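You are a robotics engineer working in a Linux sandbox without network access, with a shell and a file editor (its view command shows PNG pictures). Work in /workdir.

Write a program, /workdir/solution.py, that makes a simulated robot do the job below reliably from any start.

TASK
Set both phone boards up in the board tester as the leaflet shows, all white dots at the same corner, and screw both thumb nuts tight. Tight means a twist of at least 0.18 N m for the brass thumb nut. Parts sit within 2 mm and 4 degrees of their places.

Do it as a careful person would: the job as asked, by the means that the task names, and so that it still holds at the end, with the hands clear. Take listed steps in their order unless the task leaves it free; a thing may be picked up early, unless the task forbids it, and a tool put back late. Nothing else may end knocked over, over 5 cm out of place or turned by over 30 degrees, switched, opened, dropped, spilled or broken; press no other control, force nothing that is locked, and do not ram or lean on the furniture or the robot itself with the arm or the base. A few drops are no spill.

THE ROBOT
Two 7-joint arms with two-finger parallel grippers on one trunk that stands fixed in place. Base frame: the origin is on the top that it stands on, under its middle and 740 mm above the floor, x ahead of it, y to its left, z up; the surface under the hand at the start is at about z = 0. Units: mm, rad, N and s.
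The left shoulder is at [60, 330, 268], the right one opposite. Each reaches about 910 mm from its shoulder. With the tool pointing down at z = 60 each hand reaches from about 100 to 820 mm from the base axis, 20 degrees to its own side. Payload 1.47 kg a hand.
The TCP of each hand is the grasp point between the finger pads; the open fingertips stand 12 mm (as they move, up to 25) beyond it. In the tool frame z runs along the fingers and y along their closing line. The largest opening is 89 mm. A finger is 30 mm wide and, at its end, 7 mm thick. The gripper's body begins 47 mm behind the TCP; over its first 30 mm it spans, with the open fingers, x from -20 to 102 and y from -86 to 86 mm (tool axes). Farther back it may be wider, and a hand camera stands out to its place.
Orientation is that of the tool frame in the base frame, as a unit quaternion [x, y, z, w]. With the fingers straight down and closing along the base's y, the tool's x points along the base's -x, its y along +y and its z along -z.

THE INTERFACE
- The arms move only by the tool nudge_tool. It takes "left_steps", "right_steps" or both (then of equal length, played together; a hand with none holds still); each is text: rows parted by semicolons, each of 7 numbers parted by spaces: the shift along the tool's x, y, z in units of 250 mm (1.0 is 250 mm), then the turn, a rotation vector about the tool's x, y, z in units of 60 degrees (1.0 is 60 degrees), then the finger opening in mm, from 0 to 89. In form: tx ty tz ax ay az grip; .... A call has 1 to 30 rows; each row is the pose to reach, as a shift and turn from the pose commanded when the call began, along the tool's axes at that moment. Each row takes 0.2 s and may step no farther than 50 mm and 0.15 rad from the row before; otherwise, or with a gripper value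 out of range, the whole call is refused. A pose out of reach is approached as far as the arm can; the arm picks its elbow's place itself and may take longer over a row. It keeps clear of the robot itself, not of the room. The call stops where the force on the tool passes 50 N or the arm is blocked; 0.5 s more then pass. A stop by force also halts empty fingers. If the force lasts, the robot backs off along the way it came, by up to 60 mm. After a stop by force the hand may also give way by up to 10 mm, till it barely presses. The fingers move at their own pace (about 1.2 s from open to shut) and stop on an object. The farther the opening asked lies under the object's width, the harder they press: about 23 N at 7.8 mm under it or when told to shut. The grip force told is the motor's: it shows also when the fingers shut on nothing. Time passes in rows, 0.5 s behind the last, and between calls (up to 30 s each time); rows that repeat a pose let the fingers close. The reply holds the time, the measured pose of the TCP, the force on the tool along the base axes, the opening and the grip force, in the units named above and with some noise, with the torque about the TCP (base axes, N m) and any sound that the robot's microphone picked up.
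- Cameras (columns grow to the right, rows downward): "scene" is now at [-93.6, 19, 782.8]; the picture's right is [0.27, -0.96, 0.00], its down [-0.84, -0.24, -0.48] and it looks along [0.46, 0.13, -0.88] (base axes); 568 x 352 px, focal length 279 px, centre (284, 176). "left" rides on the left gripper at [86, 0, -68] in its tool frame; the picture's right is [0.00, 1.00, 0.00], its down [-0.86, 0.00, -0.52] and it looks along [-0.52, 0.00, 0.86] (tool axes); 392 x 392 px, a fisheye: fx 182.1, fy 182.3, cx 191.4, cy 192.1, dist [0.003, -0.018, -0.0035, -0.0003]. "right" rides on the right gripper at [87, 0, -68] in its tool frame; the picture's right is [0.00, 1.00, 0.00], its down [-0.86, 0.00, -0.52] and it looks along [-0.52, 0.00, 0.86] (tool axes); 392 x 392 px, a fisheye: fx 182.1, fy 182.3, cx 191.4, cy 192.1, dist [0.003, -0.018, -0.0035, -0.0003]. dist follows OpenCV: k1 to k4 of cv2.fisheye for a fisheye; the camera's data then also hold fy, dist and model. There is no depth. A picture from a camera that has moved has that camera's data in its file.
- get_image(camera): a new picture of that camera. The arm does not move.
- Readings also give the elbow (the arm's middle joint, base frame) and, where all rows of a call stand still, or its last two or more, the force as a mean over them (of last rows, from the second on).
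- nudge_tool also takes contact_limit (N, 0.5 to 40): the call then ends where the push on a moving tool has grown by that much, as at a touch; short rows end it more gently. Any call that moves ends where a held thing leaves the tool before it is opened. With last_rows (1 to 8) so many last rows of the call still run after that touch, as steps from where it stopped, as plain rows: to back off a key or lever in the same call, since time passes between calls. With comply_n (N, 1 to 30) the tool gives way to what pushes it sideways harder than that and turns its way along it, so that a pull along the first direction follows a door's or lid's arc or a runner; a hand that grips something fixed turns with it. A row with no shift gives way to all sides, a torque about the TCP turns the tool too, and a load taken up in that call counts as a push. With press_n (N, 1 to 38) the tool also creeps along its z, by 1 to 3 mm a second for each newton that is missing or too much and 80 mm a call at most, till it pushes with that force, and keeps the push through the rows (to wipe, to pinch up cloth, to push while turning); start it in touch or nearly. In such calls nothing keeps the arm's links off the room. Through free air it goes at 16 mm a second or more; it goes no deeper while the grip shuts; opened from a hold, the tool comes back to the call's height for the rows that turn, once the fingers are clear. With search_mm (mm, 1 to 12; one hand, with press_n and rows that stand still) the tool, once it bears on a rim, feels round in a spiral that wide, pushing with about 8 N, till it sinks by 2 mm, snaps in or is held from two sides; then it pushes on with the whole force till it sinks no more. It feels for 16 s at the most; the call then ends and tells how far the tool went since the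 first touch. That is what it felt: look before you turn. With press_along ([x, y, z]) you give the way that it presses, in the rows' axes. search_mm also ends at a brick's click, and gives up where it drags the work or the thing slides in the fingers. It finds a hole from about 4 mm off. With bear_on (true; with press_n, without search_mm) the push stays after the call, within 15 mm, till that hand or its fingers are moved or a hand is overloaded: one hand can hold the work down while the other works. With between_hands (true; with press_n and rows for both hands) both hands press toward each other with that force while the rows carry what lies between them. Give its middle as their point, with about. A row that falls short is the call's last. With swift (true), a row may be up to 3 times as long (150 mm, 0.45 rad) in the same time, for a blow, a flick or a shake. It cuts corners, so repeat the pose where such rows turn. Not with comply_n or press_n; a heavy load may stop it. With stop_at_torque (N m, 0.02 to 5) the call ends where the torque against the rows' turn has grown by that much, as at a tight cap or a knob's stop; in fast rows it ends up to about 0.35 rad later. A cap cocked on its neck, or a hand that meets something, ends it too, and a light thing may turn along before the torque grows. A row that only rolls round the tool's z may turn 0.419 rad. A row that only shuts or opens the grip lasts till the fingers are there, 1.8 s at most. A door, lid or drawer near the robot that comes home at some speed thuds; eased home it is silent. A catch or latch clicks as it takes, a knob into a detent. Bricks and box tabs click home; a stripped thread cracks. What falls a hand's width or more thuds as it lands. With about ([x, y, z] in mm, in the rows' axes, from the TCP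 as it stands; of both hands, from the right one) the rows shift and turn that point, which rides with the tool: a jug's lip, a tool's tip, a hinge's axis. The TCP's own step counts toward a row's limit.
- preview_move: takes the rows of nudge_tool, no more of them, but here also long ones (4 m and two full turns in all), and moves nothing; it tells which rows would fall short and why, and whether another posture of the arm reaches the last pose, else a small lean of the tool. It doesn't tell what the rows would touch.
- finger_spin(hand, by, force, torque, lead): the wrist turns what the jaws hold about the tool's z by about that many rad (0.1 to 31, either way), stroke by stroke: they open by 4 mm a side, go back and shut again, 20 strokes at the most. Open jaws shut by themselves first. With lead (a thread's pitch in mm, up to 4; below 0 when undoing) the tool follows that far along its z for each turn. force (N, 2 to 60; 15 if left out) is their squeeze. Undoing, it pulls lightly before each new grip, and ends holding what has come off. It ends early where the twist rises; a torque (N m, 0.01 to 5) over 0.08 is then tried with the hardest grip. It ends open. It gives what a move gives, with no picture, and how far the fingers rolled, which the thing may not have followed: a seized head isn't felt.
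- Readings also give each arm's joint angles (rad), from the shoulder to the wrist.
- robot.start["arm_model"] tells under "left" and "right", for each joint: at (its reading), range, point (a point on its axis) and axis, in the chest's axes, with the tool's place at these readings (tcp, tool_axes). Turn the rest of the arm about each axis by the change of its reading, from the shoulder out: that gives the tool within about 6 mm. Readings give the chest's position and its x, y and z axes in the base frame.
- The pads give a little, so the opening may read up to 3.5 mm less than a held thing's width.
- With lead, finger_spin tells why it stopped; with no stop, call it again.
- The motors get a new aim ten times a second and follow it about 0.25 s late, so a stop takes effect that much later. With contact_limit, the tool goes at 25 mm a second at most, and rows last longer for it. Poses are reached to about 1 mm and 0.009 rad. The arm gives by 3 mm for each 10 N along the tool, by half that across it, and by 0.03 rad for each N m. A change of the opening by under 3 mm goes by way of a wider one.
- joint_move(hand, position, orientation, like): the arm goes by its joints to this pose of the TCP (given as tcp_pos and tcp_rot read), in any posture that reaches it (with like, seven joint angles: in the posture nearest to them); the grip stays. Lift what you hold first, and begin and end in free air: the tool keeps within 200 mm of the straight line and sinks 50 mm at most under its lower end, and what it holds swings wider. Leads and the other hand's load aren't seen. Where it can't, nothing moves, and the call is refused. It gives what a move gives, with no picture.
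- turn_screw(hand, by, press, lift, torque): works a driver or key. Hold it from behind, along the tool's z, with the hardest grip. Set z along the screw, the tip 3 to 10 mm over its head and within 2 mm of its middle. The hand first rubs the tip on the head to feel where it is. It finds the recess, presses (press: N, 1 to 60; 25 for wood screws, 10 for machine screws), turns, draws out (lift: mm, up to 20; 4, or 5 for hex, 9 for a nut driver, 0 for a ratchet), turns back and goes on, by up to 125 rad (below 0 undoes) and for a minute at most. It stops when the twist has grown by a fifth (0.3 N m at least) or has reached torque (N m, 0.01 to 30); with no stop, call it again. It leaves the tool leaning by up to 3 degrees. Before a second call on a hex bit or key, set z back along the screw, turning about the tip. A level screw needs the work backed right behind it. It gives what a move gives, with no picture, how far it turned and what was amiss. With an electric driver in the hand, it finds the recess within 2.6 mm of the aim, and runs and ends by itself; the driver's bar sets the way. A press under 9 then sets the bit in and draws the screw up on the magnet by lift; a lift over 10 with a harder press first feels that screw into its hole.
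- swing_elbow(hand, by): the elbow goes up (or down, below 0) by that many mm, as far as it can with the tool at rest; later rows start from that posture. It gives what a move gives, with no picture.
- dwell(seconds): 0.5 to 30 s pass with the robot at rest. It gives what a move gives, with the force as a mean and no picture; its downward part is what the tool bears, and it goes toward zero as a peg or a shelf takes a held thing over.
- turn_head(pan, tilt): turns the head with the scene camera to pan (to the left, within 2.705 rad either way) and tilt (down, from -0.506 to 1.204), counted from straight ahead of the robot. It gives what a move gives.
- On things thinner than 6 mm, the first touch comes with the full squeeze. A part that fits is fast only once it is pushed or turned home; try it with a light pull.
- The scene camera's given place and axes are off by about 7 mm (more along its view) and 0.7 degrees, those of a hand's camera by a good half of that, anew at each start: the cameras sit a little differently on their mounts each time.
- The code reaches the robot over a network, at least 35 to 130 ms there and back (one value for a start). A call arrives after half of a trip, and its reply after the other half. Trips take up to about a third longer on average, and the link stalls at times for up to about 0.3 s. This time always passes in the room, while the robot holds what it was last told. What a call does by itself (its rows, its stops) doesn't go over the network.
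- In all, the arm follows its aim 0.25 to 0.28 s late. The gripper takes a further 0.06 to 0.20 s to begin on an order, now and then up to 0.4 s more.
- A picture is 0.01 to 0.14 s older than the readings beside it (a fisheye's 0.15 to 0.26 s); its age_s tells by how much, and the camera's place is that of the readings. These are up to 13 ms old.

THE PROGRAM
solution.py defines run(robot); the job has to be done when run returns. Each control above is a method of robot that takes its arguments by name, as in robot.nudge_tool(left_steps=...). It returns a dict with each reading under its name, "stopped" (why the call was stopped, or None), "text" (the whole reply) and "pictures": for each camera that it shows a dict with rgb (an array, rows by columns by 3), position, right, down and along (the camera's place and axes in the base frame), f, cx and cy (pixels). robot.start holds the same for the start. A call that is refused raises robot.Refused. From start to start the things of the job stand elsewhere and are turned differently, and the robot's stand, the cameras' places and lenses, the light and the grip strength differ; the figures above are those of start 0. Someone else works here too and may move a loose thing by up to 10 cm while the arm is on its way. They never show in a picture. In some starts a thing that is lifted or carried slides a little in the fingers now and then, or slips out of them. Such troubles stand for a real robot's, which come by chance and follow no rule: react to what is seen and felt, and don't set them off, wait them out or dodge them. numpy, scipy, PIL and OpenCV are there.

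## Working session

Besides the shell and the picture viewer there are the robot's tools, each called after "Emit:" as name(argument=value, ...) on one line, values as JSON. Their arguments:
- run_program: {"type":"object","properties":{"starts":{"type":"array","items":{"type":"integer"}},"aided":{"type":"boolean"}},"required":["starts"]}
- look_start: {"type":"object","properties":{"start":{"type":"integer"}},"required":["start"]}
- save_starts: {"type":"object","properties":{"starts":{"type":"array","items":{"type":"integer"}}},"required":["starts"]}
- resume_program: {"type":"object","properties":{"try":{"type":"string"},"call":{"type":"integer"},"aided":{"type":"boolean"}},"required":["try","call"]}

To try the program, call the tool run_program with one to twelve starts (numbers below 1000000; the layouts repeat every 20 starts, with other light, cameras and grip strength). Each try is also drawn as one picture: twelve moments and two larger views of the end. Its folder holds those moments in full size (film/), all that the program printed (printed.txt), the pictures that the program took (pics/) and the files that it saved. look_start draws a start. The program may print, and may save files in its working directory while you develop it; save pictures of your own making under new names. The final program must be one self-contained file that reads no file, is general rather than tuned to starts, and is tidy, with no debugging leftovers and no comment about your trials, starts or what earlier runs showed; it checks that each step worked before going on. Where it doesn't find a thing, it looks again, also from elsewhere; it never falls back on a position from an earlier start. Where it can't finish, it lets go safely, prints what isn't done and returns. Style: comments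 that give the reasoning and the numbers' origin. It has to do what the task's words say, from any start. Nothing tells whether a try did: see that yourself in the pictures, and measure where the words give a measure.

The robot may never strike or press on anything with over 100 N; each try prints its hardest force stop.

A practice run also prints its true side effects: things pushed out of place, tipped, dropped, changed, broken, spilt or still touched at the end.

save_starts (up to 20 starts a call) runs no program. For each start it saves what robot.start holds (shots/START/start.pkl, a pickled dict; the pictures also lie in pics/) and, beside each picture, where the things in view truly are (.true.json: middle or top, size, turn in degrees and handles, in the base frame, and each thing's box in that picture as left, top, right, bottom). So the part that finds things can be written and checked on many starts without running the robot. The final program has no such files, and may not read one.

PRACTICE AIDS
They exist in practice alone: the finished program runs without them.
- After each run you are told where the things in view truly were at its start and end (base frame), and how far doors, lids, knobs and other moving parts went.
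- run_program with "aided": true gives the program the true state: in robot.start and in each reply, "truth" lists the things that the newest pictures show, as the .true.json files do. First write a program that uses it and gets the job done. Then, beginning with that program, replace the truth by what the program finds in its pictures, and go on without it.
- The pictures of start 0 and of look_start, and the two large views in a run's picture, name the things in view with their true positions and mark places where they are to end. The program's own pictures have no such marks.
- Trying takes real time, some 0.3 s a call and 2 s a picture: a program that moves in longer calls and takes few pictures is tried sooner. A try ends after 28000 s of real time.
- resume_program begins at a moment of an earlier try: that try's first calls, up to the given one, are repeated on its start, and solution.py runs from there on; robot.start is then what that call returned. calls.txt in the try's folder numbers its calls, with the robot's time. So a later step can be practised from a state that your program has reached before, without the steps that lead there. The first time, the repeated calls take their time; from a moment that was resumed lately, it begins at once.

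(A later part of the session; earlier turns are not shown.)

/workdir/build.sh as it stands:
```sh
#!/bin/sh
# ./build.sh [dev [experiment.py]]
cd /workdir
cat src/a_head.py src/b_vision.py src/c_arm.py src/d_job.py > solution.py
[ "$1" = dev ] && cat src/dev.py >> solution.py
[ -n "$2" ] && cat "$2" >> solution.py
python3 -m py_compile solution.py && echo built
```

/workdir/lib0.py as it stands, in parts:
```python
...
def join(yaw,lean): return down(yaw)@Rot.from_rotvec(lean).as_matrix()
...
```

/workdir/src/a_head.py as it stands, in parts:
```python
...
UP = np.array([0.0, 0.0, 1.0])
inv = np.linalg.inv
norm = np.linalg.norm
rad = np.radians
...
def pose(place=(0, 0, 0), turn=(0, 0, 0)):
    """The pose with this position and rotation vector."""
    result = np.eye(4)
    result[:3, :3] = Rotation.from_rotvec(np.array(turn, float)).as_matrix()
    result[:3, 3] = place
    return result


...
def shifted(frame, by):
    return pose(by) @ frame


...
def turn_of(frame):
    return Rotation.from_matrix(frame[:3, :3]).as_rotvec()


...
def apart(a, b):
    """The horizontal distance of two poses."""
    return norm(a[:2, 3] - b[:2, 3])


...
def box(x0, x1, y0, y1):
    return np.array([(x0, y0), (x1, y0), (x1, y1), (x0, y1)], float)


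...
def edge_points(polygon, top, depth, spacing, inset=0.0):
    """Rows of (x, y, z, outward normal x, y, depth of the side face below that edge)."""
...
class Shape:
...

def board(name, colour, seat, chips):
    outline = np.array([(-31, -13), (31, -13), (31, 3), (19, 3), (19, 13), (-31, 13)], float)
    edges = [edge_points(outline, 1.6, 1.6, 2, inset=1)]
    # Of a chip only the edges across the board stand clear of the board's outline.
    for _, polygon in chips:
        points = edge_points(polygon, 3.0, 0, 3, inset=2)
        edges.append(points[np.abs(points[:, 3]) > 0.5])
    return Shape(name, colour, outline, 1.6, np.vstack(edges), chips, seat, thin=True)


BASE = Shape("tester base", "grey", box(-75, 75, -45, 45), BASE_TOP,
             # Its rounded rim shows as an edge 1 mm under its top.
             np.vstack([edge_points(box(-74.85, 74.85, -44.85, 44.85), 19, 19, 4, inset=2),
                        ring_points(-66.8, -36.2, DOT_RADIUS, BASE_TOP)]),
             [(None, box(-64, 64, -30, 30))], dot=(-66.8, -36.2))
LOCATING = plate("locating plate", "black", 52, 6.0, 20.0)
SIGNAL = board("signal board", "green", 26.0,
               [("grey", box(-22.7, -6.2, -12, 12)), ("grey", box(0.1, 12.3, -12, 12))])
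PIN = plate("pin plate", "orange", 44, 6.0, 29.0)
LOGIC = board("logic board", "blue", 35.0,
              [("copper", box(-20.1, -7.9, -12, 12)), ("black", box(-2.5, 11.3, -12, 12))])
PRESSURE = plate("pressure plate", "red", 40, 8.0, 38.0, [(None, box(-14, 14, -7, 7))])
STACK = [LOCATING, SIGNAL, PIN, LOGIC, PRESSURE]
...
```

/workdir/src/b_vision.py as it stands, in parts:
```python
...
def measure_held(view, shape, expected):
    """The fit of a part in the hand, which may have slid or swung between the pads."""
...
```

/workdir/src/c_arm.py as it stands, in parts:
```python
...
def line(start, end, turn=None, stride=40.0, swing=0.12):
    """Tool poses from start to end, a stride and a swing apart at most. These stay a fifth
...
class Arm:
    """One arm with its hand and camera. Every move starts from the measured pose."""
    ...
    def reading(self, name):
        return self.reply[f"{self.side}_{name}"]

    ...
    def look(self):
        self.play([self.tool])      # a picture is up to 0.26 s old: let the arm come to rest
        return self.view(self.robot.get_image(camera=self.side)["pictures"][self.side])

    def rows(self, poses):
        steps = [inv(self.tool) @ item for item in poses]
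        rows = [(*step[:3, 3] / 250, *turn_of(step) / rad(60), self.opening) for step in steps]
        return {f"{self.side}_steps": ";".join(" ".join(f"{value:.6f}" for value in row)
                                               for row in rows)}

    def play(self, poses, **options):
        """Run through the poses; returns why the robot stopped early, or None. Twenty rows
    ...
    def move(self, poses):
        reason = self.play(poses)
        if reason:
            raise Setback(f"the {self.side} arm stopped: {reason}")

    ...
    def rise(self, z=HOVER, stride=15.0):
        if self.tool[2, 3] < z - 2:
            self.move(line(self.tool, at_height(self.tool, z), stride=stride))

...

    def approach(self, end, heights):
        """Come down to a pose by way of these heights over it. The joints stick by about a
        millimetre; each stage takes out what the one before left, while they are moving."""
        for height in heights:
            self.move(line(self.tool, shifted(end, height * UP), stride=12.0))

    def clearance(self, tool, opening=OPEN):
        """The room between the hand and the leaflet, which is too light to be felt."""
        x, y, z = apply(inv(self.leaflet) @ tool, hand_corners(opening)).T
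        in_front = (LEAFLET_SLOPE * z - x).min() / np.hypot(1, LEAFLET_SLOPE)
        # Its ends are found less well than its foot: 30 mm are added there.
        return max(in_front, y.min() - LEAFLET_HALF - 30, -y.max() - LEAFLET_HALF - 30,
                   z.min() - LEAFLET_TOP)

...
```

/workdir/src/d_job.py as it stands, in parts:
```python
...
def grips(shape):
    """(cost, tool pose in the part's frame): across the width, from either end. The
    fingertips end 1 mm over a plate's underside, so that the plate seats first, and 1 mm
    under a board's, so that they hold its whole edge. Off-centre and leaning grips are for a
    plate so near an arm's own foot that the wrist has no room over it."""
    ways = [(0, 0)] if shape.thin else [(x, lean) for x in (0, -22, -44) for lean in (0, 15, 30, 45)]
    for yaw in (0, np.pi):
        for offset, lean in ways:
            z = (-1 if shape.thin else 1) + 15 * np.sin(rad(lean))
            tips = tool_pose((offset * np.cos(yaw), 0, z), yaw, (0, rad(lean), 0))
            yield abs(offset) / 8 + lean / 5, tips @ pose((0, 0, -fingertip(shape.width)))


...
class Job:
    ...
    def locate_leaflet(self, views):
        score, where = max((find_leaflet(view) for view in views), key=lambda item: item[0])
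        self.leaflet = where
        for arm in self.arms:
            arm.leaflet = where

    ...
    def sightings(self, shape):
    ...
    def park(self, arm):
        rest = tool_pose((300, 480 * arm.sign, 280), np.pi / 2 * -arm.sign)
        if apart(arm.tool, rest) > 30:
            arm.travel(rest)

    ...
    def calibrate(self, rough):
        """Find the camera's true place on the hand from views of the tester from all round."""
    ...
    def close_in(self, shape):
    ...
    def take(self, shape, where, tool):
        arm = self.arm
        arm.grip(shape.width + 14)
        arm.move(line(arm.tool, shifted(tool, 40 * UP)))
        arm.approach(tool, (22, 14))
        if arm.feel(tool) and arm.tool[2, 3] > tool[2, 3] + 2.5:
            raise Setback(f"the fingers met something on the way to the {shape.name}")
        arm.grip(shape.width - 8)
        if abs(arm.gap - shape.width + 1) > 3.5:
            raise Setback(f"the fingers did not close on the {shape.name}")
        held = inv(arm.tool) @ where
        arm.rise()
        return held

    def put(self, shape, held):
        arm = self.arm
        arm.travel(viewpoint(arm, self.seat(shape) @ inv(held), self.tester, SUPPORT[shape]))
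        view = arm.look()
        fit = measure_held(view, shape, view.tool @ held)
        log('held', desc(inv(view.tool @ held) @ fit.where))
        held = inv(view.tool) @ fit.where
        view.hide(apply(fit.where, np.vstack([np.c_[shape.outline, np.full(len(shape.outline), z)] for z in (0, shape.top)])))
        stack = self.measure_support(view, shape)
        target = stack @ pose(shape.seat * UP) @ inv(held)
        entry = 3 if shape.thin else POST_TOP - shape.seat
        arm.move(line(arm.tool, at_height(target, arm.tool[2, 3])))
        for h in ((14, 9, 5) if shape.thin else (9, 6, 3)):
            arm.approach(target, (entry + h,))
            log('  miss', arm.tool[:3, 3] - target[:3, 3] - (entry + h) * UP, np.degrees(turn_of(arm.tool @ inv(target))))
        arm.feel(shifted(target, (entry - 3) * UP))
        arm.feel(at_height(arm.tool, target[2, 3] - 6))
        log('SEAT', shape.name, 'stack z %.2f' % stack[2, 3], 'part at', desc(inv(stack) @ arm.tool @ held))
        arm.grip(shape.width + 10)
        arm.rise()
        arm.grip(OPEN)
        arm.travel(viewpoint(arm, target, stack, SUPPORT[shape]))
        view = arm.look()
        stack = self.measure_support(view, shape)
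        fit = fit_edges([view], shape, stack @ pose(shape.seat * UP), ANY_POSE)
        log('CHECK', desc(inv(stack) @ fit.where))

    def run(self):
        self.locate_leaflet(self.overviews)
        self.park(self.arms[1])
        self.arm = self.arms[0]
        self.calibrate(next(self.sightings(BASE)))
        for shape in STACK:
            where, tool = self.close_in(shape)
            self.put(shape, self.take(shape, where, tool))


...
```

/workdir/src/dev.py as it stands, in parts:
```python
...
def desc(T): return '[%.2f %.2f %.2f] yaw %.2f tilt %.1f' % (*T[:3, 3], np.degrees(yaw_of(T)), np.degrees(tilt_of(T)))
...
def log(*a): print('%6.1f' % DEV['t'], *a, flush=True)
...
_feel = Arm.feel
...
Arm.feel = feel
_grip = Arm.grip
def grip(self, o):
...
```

```bash
cd /workdir; python3 - <<'E'
s=open('src/a_head.py').read()
a=s.index('def board('); b=s.index('BASE = Shape')
s=s[:a]+'''def board(name, colour, seat, chips):
    """A 1.2 mm board with chips 1.5 high. These end only 1 mm from its long sides, where
    the two edges would blur into one, so those stretches are left out."""
    outline = np.array([(-31, -13), (31, -13), (31, 3), (19, 3), (19, 13), (-31, 13)], float)
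    rim, edges, patches = edge_points(outline, 1.2, 1.2, 1.5, inset=1), [], []
    for chip_colour, x0, x1 in chips:
        rim = rim[(rim[:, 0] < x0 - 1.5) | (rim[:, 0] > x1 + 1.5)]
        patches.append((chip_colour, box(x0, x1, -12, 12)))
        points = edge_points(patches[-1][1], 2.7, 1.5, 2, inset=1.5)
        edges.append(points[np.abs(points[:, 3]) > 0.5])
    return Shape(name, colour, outline, 1.2, np.vstack([rim, *edges]), patches, seat, thin=True)


'''+s[b:]
s=s.replace('''26.0,
               [("grey", box(-22.7, -6.2, -12, 12)), ("grey", box(0.1, 12.3, -12, 12))])''','''26.0, [("grey", -22, -6.1), ("grey", 0.1, 12)])''')
s=s.replace('''35.0,
              [("copper", box(-20.1, -7.9, -12, 12)), ("black", box(-2.5, 11.3, -12, 12))])''','''35.0, [("copper", -20, -8.1), ("black", -3, 11)])''')
open('src/a_head.py','w').write(s)
s=open('src/c_arm.py').read()
s=s.replace('''        steps = [inv(self.tool) @ item for item in poses]
        rows = [(*step[:3, 3] / 250, *turn_of(step) / rad(60), self.opening) for step in steps]
        return {f"{self.side}_steps": ";".join(" ".join(f"{value:.6f}" for value in row)
                                               for row in rows)}
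''','''        """The poses as rows, their rotation vectors running on past half a circle."""
        rows, turn = [], np.zeros(3)
        for item in poses:
            step = inv(self.tool) @ item
            short = turn_of(step)
            around = short * (1 - 2 * np.pi / (norm(short) + 1e-9))
            turn = around if norm(turn) > 2 and short @ turn < 0 else short
            values = (*step[:3, 3] / 250, *turn / rad(60), self.opening)
            rows.append(" ".join(f"{value:.6f}" for value in values))
        return {f"{self.side}_steps": ";".join(rows)}
''')
a=s.index('    def approach'); b=s.index('    def clearance')
s=s[:a]+'''    def approach(self, end, fall=12.0):
        """Come down on a pose from this height, in steps of 3 mm. The joints stick and then
        jump by almost a millimetre, least so while they keep moving one way; hence each step
        takes out only part of the sideways miss, and none of a small one."""
        for _ in range(3):
            self.move(line(self.tool, shifted(end, fall * UP), stride=15.0))
            for height in np.arange(fall - 3, -1, -3):
                shift = end[:3, 3] + height * UP - self.tool[:3, 3]
                turn = turn_of(end @ inv(self.tool))
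                shift[:2] *= 0.6 if norm(shift[:2]) > 0.3 else 0
                turn *= 0.6 * (np.abs(turn) > 0.004)
                aim = pose(self.tool[:3, 3] + shift, turn) @ pose(turn=turn_of(self.tool))
                self.move(line(self.tool, aim, stride=2.0))
            if apart(self.tool, end) < 0.55 and norm(turn_of(end @ inv(self.tool))) < 0.009:
                break

'''+s[b:]
open('src/c_arm.py','w').write(s)
s=open('src/d_job.py').read()
s=s.replace('''        arm.move(line(arm.tool, shifted(tool, 40 * UP)))
        arm.approach(tool, (22, 14))
''','''        arm.approach(shifted(tool, 14 * UP), 9)
''')
s=s.replace('''        for h in ((14, 9, 5) if shape.thin else (9, 6, 3)):
            arm.approach(target, (entry + h,))
            log('  miss', arm.tool[:3, 3] - target[:3, 3] - (entry + h) * UP, np.degrees(turn_of(arm.tool @ inv(target))))
''','''        self.hook(shape, target, entry, held, stack)
        arm.approach(shifted(target, (entry + 3) * UP))
''')
s=s.replace('''    def run(self):''','''    def hook(self, *a):
        pass

    def run(self):''')
s=s.replace("(-1 if shape.thin else 1)","(-2.5 if shape.thin else 1)")
open('src/d_job.py','w').write(s)
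s=open('src/dev.py').read()
s=s.replace("_grip = Arm.grip","""_approach = Arm.approach
def approach(self, end, *a):
    c = self.robot.calls; _approach(self, end, *a)
    log('#%d' % self.robot.calls, '  approach in %d calls' % (self.robot.calls - c), 'miss', self.tool[:3, 3] - end[:3, 3], 'rot', np.degrees(turn_of(self.tool @ inv(end))))
Arm.approach = approach
_grip = Arm.grip""")
open('src/dev.py','w').write(s)
E
cat > tmp/e2.py <<'E'
def experiment(robot):
    job=Job(robot); job.locate_leaflet(job.overviews); job.park(job.arms[1]); a=job.arm=job.arms[0]
    job.calibrate(next(job.sightings(BASE)))
    def hook(shape,target,entry,held,stack):
        def rep(tag):
            w=inv(stack)@a.tool@held
            log('      ',tag,'part',desc(w),'F',a.reading('wrist_force'),a.reply.get('left_mean force'),'T',a.reading('wrist_torque'))
        for off in [(0,0),(0.8,0),(-0.8,0),(0,0.8),(0,-0.8),(1.4,0),(0,1.4),(-1.4,0),(0,-1.4)]:
            t=shifted(target,stack[:3,:3]@np.array([*off,0.]))
            log('OFFSET',off)
            a.approach(shifted(t,(entry+2)*UP)); rep('hover')
            touched=_feel(a,shifted(a.tool,-10*UP)); rep('feel %s'%touched)
            if touched:
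                for k in range(4):
                    a.play([shifted(a.tool,-1*UP)]+[shifted(a.tool,-1*UP)]*2); rep('push')
                    if a.reading('wrist_force')[2]>9: break
            a.rise()
            v=a.look(); f=measure_held(v,shape,v.tool@held); log('   held change',desc(inv(v.tool@held)@f.where))
        raise Unfinished
    job.hook=hook
    where,tool=job.close_in(LOCATING); job.put(LOCATING,job.take(LOCATING,where,tool))
E
./build.sh dev tmp/e2.py
```

```text
built
```

Emit:
run_program(starts=[0], aided=true)

```text
start 0: the program ran to its end; ended at 194 s after 192 calls; force stops 0; side effects: lt seat is still touched; picture: runs/009_start0/film.png
truly, at the start (base frame, mm): tester base middle [256.0, 22.0, 29.0], turned 85.0 degrees; locating plate middle [370.0, 289.0, 22.0], turned -103.0 degrees; signal board middle [489.0, -83.0, 19.0], turned -101.0 degrees; pin plate middle [453.0, 270.0, 22.0], turned -103.0 degrees; logic board middle [418.0, -69.0, 19.0], turned -101.0 degrees; pressure plate middle [287.0, 308.0, 21.0], turned -103.0 degrees; brass thumb nut middle [241.0, -213.0, 8.0], turned -54.0 degrees; brass thumb nut middle [493.0, -173.0, 17.0], turned -91.0 degrees; board rest middle [448.0, -103.0, 9.0], turned -101.0 degrees; plate rest middle [370.0, 289.0, 9.0], turned -103.0 degrees; board tester leaflet middle [659.0, 14.0, 133.0], turned -88.0 degrees
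truly, at the end (base frame, mm): tester base middle [256.0, 22.0, 29.0], turned 85.0 degrees; locating plate middle [258.0, 22.0, 76.0], turned 85.0 degrees; signal board middle [489.0, -83.0, 19.0], turned -101.0 degrees; pin plate middle [453.0, 270.0, 22.0], turned -103.0 degrees; logic board middle [418.0, -69.0, 19.0], turned -101.0 degrees; pressure plate middle [287.0, 308.0, 21.0], turned -103.0 degrees; brass thumb nut middle [241.0, -213.0, 8.0], turned -54.0 degrees; brass thumb nut middle [493.0, -173.0, 17.0], turned -91.0 degrees; board rest middle [448.0, -103.0, 9.0], turned -101.0 degrees; plate rest middle [370.0, 289.0, 9.0], turned -103.0 degrees; board tester leaflet middle [659.0, 14.0, 133.0], turned -88.0 degrees
 0.53, -0.23] T [0.0, -0.02, 0.01]
 177.1        push part [-0.52 -0.17 56.22] yaw 0.02 tilt 0.3 F [0.0, 1.3, 2.6] [0.43, 1.3, 1.74] T [-0.08, -0.01, -0.03]
 178.2        push part [-0.30 -0.46 56.12] yaw -0.14 tilt 0.3 F [0.8, 1.6, 2.6] [-0.09, 2.2, 2.95] T [-0.06, 0.05, -0.04]
 179.4        push part [-0.20 -0.38 55.92] yaw -0.14 tilt 0.1 F [-1.8, 4.4, 7.8] [-1.58, 4.18, 7.92] T [-0.02, 0.07, -0.05]
 181.1 #179 look 15 left [256.7 20.2 97.6] yaw -95.3 lean [ 0.  -0.7] j7 -39 elbow z 566
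 181.1    measure_held locating plate [257.11 21.52 73.07] yaw 84.82 tilt 0.3 q 0.98 n 81 TRUE [257.0, 21.0] yaw 85.0 tilt 0 z [73.0, 83.0] 
 181.1    held change [0.12 -0.02 -0.13] yaw 0.13 tilt 0.1
 181.1 OFFSET (0, -1.4)
 185.9 #184   approach in 5 calls miss [-0.18 -0.01 -0.08] rot [ 0.17 -0.28  0.02]
 185.9        hover part [0.05 -1.33 59.92] yaw 0.02 tilt 0.3 F [0.6, 0.1, -0.5] None T [-0.02, -0.02, 0.04]
 187.4        feel True part [-0.60 -1.49 57.42] yaw 0.02 tilt 0.3 F [-0.8, -0.8, -0.4] None T [-0.04, 0.03, 0.01]
 188.5        push part [-0.24 -1.42 57.42] yaw 0.02 tilt 0.2 F [0.2, 1.1, 2.6] [0.5, -0.42, 2.33] T [-0.11, 0.02, -0.02]
 189.7        push part [-0.23 -1.52 57.32] yaw 0.02 tilt 0.2 F [-1.1, 0.7, 5.6] [-1.37, 1.35, 5.59] T [-0.09, 0.02, -0.05]
 190.9        push part [-0.29 -1.59 57.32] yaw -0.14 tilt 0.1 F [-2.3, 2.1, 8.0] [-1.59, 2.3, 8.11] T [-0.03, 0.09, 0.01]
 192.0        push part [-0.39 -1.60 57.32] yaw -0.14 tilt 0.1 F [-0.7, 2.4, 7.8] [-1.68, 2.53, 8.31] T [-0.01, 0.1, -0.01]
 193.8 #192 look 16 left [258.2 20.7 96.3] yaw -95.3 lean [-0.4 -0.5] j7 -40 elbow z 566
 193.8    measure_held locating plate [258.45 21.89 71.82] yaw 84.80 tilt 0.3 q 0.98 n 81 TRUE [258.0, 22.0] yaw 85.0 tilt 0 z [72.0, 81.0] 
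 193.8    held change [0.07 -0.01 -0.06] yaw 0.13 tilt 0.0
Traceback (most recent call last):
  File "solution.py", line 1043, in run
    try: (experiment if 'experiment' in globals() else _run)(spy)
         ~~~~~~~~~~~~~~~~~~~~~~~~~~~~~~~~~~~~~~~~~~~~~~~~~~~^^^^^
  File "solution.py", line 1066, in experiment
    where,tool=job.close_in(LOCATING); job.put(LOCATING,job.take(LOCATING,where,tool))
                                       ~~~~~~~^^^^^^^^^^^^^^^^^^^^^^^^^^^^^^^^^^^^^^^^
  File "solution.py", line 935, in put
    self.hook(shape, target, entry, held, stack)
    ~~~~~~~~~^^^^^^^^^^^^^^^^^^^^^^^^^^^^^^^^^^^
  File "solution.py", line 1064, in hook
    raise Unfinished
<run_path>.Unfinished

 193.8 END real 254 s, calls 192, looks 16
```

```bash
cd /workdir; cut -c1-200 runs/009_start0/printed.txt | grep -v spot
```

```text
  15.1 #8 look 1 left [219.9 18.0 199.6] yaw 44.5 lean [-0.3  9.7] j7 102 elbow z 548
  15.1    measure tester base [260.17 25.07 -2.56] yaw 84.64 tilt 0.0 q 0.99 n 123 TRUE [256.0, 22.0] yaw 85.0 tilt 0 z [0.0, 58.0] 
  18.2 #13 look 2 left [230.4 20.5 100.7] yaw 46.5 lean [ 0.4 10.1] j7 112 elbow z 561
  23.5 #18 look 3 left [230.6 33.9 100.3] yaw -56.8 lean [-0.   9.9] j7 -4 elbow z 563
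  28.4 #23 look 4 left [311.3 20.7 99.9] yaw -159.6 lean [-0. 10.] j7 -122 elbow z 558
  28.4    fit_edges tester base [256.85 22.40 -0.00] yaw 84.75 tilt 0.0 q 0.99 n 492 TRUE [256.0, 22.0] yaw 85.0 tilt 0 z [0.0, 58.0] corr [-0.8   3.34  0.08] [-0.27  0.13 -0.14]
  34.0 #31 look 5 left [369.3 324.4 100.0] yaw -99.8 lean [ 0.  -0.2] j7 -90 elbow z 558
  34.0    measure locating plate [370.14 288.15 17.13] yaw -102.64 tilt 0.0 q 0.99 n 119 TRUE [370.0, 289.0] yaw -103.0 tilt 0 z [17.0, 26.0] 
  42.3 #40 look 6 left [363.3 253.0 99.4] yaw 77.2 lean [ 0. -0.] j7 85 elbow z 563
  42.3    measure locating plate [370.03 288.66 16.86] yaw -102.67 tilt 0.0 q 0.95 n 114 TRUE [370.0, 289.0] yaw -103.0 tilt 0 z [17.0, 26.0] 
  44.4   grip 66.0 gap 66.0 force 0.0 F [0.0, 0.7, 0.3] z 99.3
  48.7 #49   approach in 4 calls miss [ 0.07 -0.46 -0.4 ] rot [ 0.07 -0.09 -0.15]
  51.2 #50   feel from [ 0.07 -0.46 13.6 ] free miss [-1.03  0.14  0.5 ] rot [ 0.07 -0.09  0.33] z 41.0 F [0.0, -0.2, 0.8] gap 66.0
  53.1   grip 44.0 gap 52.2 force 22.6 F [-0.5, 0.8, 2.5] z 41.0
  62.1 #57 look 7 left [260.0 57.9 99.4] yaw -94.5 lean [-0.3 -0.7] j7 -44 elbow z 561
  62.1    measure_held locating plate [260.25 59.06 75.03] yaw 85.44 tilt 0.3 q 0.98 n 81 TRUE [260.0, 59.0] yaw 85.0 tilt 0 z [75.0, 85.0] 
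  62.1 held [0.93 -0.18 -0.25] yaw 0.30 tilt 0.1
  62.1    fit_edges tester base [257.20 22.43 -0.01] yaw 84.68 tilt 0.0 q 0.91 n 68 TRUE [256.0, 22.0] yaw 85.0 tilt 0 z [0.0, 58.0] 
  63.0 OFFSET (0, 0)
  67.7 #63   approach in 5 calls miss [-0.09  0.26  0.02] rot [ 0.09 -0.19  0.02]
  67.7        hover part [0.30 0.03 60.02] yaw 0.02 tilt 0.2 F [-0.3, 1.2, -0.9] None T [0.0, -0.01, 0.0]
  69.1        feel True part [0.51 0.22 55.52] yaw 0.02 tilt 0.3 F [0.3, -0.4, -0.2] None T [-0.01, 0.0, -0.01]
  70.3        push part [0.42 0.11 55.32] yaw 0.02 tilt 0.3 F [0.1, 0.6, -0.6] [-0.13, -0.2, -0.11] T [-0.03, -0.01, 0.03]
  71.5        push part [0.01 0.17 54.02] yaw 0.02 tilt 0.3 F [-0.5, 0.1, -1.5] [-0.18, 0.07, -0.91] T [-0.01, -0.01, 0.0]
  72.6        push part [0.01 0.17 53.82] yaw 0.02 tilt 0.3 F [0.6, -0.3, -0.1] [0.08, 0.24, -0.52] T [0.02, 0.0, 0.02]
  73.8        push part [0.22 0.09 52.32] yaw 0.02 tilt 0.3 F [0.8, 0.0, -0.2] [-0.17, -0.09, -0.66] T [0.0, -0.02, -0.02]
  75.5 #71 look 8 left [256.6 20.2 100.2] yaw -95.3 lean [ 0.1 -0.8] j7 -39 elbow z 565
  75.5    measure_held locating plate [257.04 21.36 75.81] yaw 84.75 tilt 0.4 q 0.98 n 81 TRUE [257.0, 22.0] yaw 85.0 tilt 0 z [75.0, 85.0] 
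  75.5    held change [-0.01 -0.02 0.03] yaw 0.03 tilt 0.0
  75.5 OFFSET (0.8, 0)
  84.9 #81   approach in 10 calls miss [0.54 0.06 0.42] rot [0.1  0.13 0.03]
  84.9        hover part [0.95 -0.47 60.42] yaw 0.03 tilt 0.2 F [0.1, 1.3, -0.3] None T [0.0, 0.0, 0.02]
  86.9        feel False part [0.80 0.12 49.62] yaw 0.03 tilt 0.2 F [-0.3, 0.7, -1.5] None T [0.02, -0.02, 0.01]
  88.6 #85 look 9 left [256.8 21.9 100.3] yaw -95.3 lean [-0.4 -0.6] j7 -40 elbow z 567
  88.6    measure_held locating plate [257.01 23.06 75.84] yaw 84.69 tilt 0.3 q 0.98 n 82 TRUE [257.0, 23.0] yaw 85.0 tilt 0 z [76.0, 85.0] 
  88.6    held change [0.04 0.01 -0.05] yaw 0.04 tilt 0.0
  88.6 OFFSET (-0.8, 0)
  93.5 #90   approach in 5 calls miss [ 0.38 -0.04  0.32] rot [0.1  0.13 0.03]
  93.5        hover part [-0.77 -0.33 60.32] yaw 0.03 tilt 0.2 F [0.3, -0.2, -0.6] None T [-0.01, 0.0, 0.01]
  95.0        feel True part [-1.59 -0.91 57.52] yaw -0.14 tilt 0.2 F [0.2, 0.6, 0.0] None T [-0.02, 0.03, 0.0]
  97.0        push part [-2.29 -0.97 57.52] yaw -0.14 tilt 0.2 F [0.4, 0.0, -0.5] [-0.08, 0.43, 0.16] T [0.05, 0.01, 0.0]
  98.1        push part [-1.96 -0.14 57.32] yaw -0.14 tilt 0.2 F [-0.6, -0.1, 3.7] [-0.1, 0.38, 2.86] T [0.0, -0.01, -0.02]
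  99.4        push part [-1.96 -0.14 57.32] yaw -0.14 tilt 0.2 F [-0.7, 1.5, 5.7] [-0.78, 1.19, 5.32] T [0.01, 0.04, -0.01]
 100.6        push part [-2.05 -0.25 57.32] yaw -0.14 tilt 0.2 F [-1.4, 2.4, 7.5] [-1.17, 2.17, 7.75] T [0.0, 0.05, -0.01]
 103.0 #98 look 10 left [257.4 19.7 96.8] yaw -95.3 lean [-0.4 -0.6] j7 -40 elbow z 566
 103.0    measure_held locating plate [257.65 21.00 72.20] yaw 84.75 tilt 0.3 q 0.98 n 81 TRUE [257.0, 21.0] yaw 85.0 tilt 0 z [72.0, 82.0] 
 103.0    held change [0.15 -0.01 -0.21] yaw 0.09 tilt 0.1
 103.0 OFFSET (0, 0.8)
 117.3 #113   approach in 15 calls miss [-0.39 -0.01  0.32] rot [ 0.03  0.22 -0.14]
 117.3        hover part [-0.05 1.28 60.32] yaw -0.14 tilt 0.2 F [0.1, -0.9, -1.0] None T [-0.01, 0.0, -0.02]
 118.7        feel True part [-0.00 0.78 55.92] yaw -0.14 tilt 0.2 F [-0.3, 0.3, -0.7] None T [-0.06, -0.01, -0.01]
 119.9        push part [-0.00 0.78 55.92] yaw -0.14 tilt 0.2 F [0.3, 0.6, -0.4] [0.21, 0.23, -0.36] T [0.0, -0.02, 0.01]
 121.1        push part [0.20 0.80 54.52] yaw -0.14 tilt 0.2 F [0.7, -0.3, -0.8] [0.98, -0.13, -0.88] T [0.02, -0.04, -0.01]
 122.2        push part [0.30 0.81 53.12] yaw -0.14 tilt 0.2 F [0.4, -1.2, -0.4] [0.58, -0.25, -0.59] T [0.02, -0.01, -0.02]
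 123.4        push part [0.09 0.89 52.02] yaw -0.14 tilt 0.2 F [1.2, -0.3, -1.1] [0.56, 0.06, -0.32] T [0.01, -0.07, 0.03]
 125.1 #121 look 11 left [255.1 21.1 100.1] yaw -95.3 lean [-0.4 -0.6] j7 -40 elbow z 564
 125.1    measure_held locating plate [255.36 22.30 75.72] yaw 84.70 tilt 0.3 q 0.98 n 81 TRUE [255.0, 22.0] yaw 85.0 tilt 0 z [75.0, 85.0] 
 125.1    held change [-0.01 -0.02 0.05] yaw 0.08 tilt 0.1
 125.1 OFFSET (0, -0.8)
 129.9 #126   approach in 5 calls miss [-0.39 -0.17  0.32] rot [-0.07 -0.19 -0.14]
 129.9        hover part [-0.23 -0.52 60.32] yaw -0.14 tilt 0.2 F [0.0, -1.2, -1.7] None T [0.01, 0.03, 0.0]
 131.3        feel True part [-0.43 -0.43 56.42] yaw -0.14 tilt 0.2 F [-0.3, -0.2, 0.5] None T [0.0, 0.01, 0.0]
 132.5        push part [-0.44 -0.37 56.42] yaw -0.14 tilt 0.1 F [-0.6, -0.6, -0.9] [-0.26, 0.29, -0.23] T [-0.01, -0.01, -0.03]
 133.7        push part [-0.44 -0.37 56.42] yaw -0.14 tilt 0.1 F [0.0, 0.9, 2.8] [-0.69, 1.59, 2.44] T [0.01, 0.08, 0.0]
 134.8        push part [-0.33 -0.39 56.32] yaw -0.14 tilt 0.2 F [-2.7, 2.9, 5.4] [-3.72, 1.58, 5.71] T [0.06, 0.09, 0.05]
 136.0        push part [-0.33 -0.39 56.22] yaw -0.14 tilt 0.2 F [-4.3, 3.4, 7.3] [-4.36, 2.93, 8.12] T [0.08, 0.15, 0.01]
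 137.7 #134 look 12 left [258.1 20.9 96.3] yaw -95.3 lean [-0.1 -0.5] j7 -40 elbow z 567
 137.7    measure_held locating plate [258.43 22.07 71.89] yaw 84.74 tilt 0.1 q 0.98 n 82 TRUE [258.0, 22.0] yaw 85.0 tilt 0 z [72.0, 81.0] 
 137.7    held change [0.06 -0.01 -0.04] yaw 0.11 tilt 0.0
 137.7 OFFSET (1.4, 0)
 142.5 #139   approach in 5 calls miss [-0.22 -0.43  0.52] rot [-0.07 -0.19 -0.14]
 142.5        hover part [0.92 0.09 60.52] yaw -0.14 tilt 0.2 F [-0.2, -0.4, -1.0] None T [0.02, -0.01, 0.04]
 144.5        feel False part [0.98 0.57 50.22] yaw -0.14 tilt 0.1 F [0.8, 0.2, -0.6] None T [0.01, 0.01, 0.0]
 146.2 #143 look 13 left [257.0 21.6 100.5] yaw -95.4 lean [-0.1 -0.5] j7 -40 elbow z 568
 146.2    measure_held locating plate [257.32 22.69 76.11] yaw 84.72 tilt 0.0 q 0.98 n 82 TRUE [257.0, 23.0] yaw 85.0 tilt 0 z [76.0, 86.0] 
 146.2    held change [0.01 0.00 0.02] yaw 0.10 tilt 0.0
 146.2 OFFSET (0, 1.4)
 160.4 #158   approach in 15 calls miss [ 0.   -0.17  0.42] rot [-0.05  0.3   0.03]
 160.4        hover part [-0.20 1.51 60.42] yaw 0.03 tilt 0.3 F [-0.6, 0.1, -0.1] None T [0.0, -0.02, 0.03]
 162.2        feel True part [0.25 0.94 55.62] yaw -0.14 tilt 0.3 F [0.4, 0.6, 0.1] None T [0.01, -0.01, -0.04]
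 163.3        push part [0.22 0.87 54.82] yaw -0.14 tilt 0.2 F [2.1, 1.0, 0.0] [2.18, 1.23, 0.31] T [0.05, -0.08, -0.05]
 164.5        push part [0.45 0.96 53.62] yaw -0.14 tilt 0.3 F [0.7, 0.0, -1.3] [0.8, 0.2, -0.07] T [0.0, -0.02, -0.08]
 165.7        push part [0.16 0.83 52.42] yaw -0.14 tilt 0.3 F [0.2, 0.3, -0.8] [0.59, 0.15, -0.66] T [-0.01, -0.01, -0.03]
 166.8        push part [0.17 0.74 51.02] yaw 0.03 tilt 0.3 F [0.5, -1.2, -0.5] [0.55, 0.18, -0.36] T [0.01, -0.02, -0.03]
 168.6 #166 look 14 left [255.2 20.7 100.6] yaw -95.3 lean [-0.5 -0.5] j7 -40 elbow z 567
 168.6    measure_held locating plate [255.43 21.85 76.28] yaw 84.81 tilt 0.3 q 0.98 n 82 TRUE [255.0, 22.0] yaw 85.0 tilt 0 z [76.0, 86.0] 
 168.6    held change [-0.02 -0.01 0.06] yaw 0.11 tilt 0.1
 168.6 OFFSET (-1.4, 0)
 173.4 #171   approach in 5 calls miss [-0.06  0.35 -0.18] rot [ 0.09 -0.19  0.02]
 173.4        hover part [-1.01 0.01 59.82] yaw 0.02 tilt 0.2 F [0.0, 0.5, 0.3] None T [0.07, 0.02, 0.02]
 174.7        feel True part [-0.68 0.08 56.62] yaw 0.02 tilt 0.2 F [-0.4, -0.1, 0.1] None T [0.0, -0.03, -0.01]
 175.9        push part [-0.81 0.03 56.62] yaw 0.02 tilt 0.2 F [-0.4, 0.0, -0.9] [-0.14, 0.53, -0.23] T [0.0, -0.02, 0.01]
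 177.1        push part [-0.52 -0.17 56.22] yaw 0.02 tilt 0.3 F [0.0, 1.3, 2.6] [0.43, 1.3, 1.74] T [-0.08, -0.01, -0.03]
 178.2        push part [-0.30 -0.46 56.12] yaw -0.14 tilt 0.3 F [0.8, 1.6, 2.6] [-0.09, 2.2, 2.95] T [-0.06, 0.05, -0.04]
 179.4        push part [-0.20 -0.38 55.92] yaw -0.14 tilt 0.1 F [-1.8, 4.4, 7.8] [-1.58, 4.18, 7.92] T [-0.02, 0.07, -0.05]
 181.1 #179 look 15 left [256.7 20.2 97.6] yaw -95.3 lean [ 0.  -0.7] j7 -39 elbow z 566
 181.1    measure_held locating plate [257.11 21.52 73.07] yaw 84.82 tilt 0.3 q 0.98 n 81 TRUE [257.0, 21.0] yaw 85.0 tilt 0 z [73.0, 83.0] 
 181.1    held change [0.12 -0.02 -0.13] yaw 0.13 tilt 0.1
 181.1 OFFSET (0, -1.4)
 185.9 #184   approach in 5 calls miss [-0.18 -0.01 -0.08] rot [ 0.17 -0.28  0.02]
 185.9        hover part [0.05 -1.33 59.92] yaw 0.02 tilt 0.3 F [0.6, 0.1, -0.5] None T [-0.02, -0.02, 0.04]
 187.4        feel True part [-0.60 -1.49 57.42] yaw 0.02 tilt 0.3 F [-0.8, -0.8, -0.4] None T [-0.04, 0.03, 0.01]
 188.5        push part [-0.24 -1.42 57.42] yaw 0.02 tilt 0.2 F [0.2, 1.1, 2.6] [0.5, -0.42, 2.33] T [-0.11, 0.02, -0.02]
 189.7        push part [-0.23 -1.52 57.32] yaw 0.02 tilt 0.2 F [-1.1, 0.7, 5.6] [-1.37, 1.35, 5.59] T [-0.09, 0.02, -0.05]
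 190.9        push part [-0.29 -1.59 57.32] yaw -0.14 tilt 0.1 F [-2.3, 2.1, 8.0] [-1.59, 2.3, 8.11] T [-0.03, 0.09, 0.01]
 192.0        push part [-0.39 -1.60 57.32] yaw -0.14 tilt 0.1 F [-0.7, 2.4, 7.8] [-1.68, 2.53, 8.31] T [-0.01, 0.1, -0.01]
 193.8 #192 look 16 left [258.2 20.7 96.3] yaw -95.3 lean [-0.4 -0.5] j7 -40 elbow z 566
 193.8    measure_held locating plate [258.45 21.89 71.82] yaw 84.80 tilt 0.3 q 0.98 n 81 TRUE [258.0, 22.0] yaw 85.0 tilt 0 z [72.0, 81.0] 
 193.8    held change [0.07 -0.01 -0.06] yaw 0.13 tilt 0.0
Traceback (most recent call last):
  File "solution.py", line 1043, in run
    try: (experiment if 'experiment' in globals() else _run)(spy)
         ~~~~~~~~~~~~~~~~~~~~~~~~~~~~~~~~~~~~~~~~~~~~~~~~~~~^^^^^
  File "solution.py", line 1066, in experiment
    where,tool=job.close_in(LOCATING); job.put(LOCATING,job.take(LOCATING,where,tool))
                                       ~~~~~~~^^^^^^^^^^^^^^^^^^^^^^^^^^^^^^^^^^^^^^^^
  File "solution.py", line 935, in put
    self.hook(shape, target, entry, held, stack)
    ~~~~~~~~~^^^^^^^^^^^^^^^^^^^^^^^^^^^^^^^^^^^
  File "solution.py", line 1064, in hook
    raise Unfinished
<run_path>.Unfinished

 193.8 END real 254 s, calls 192, looks 16
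```

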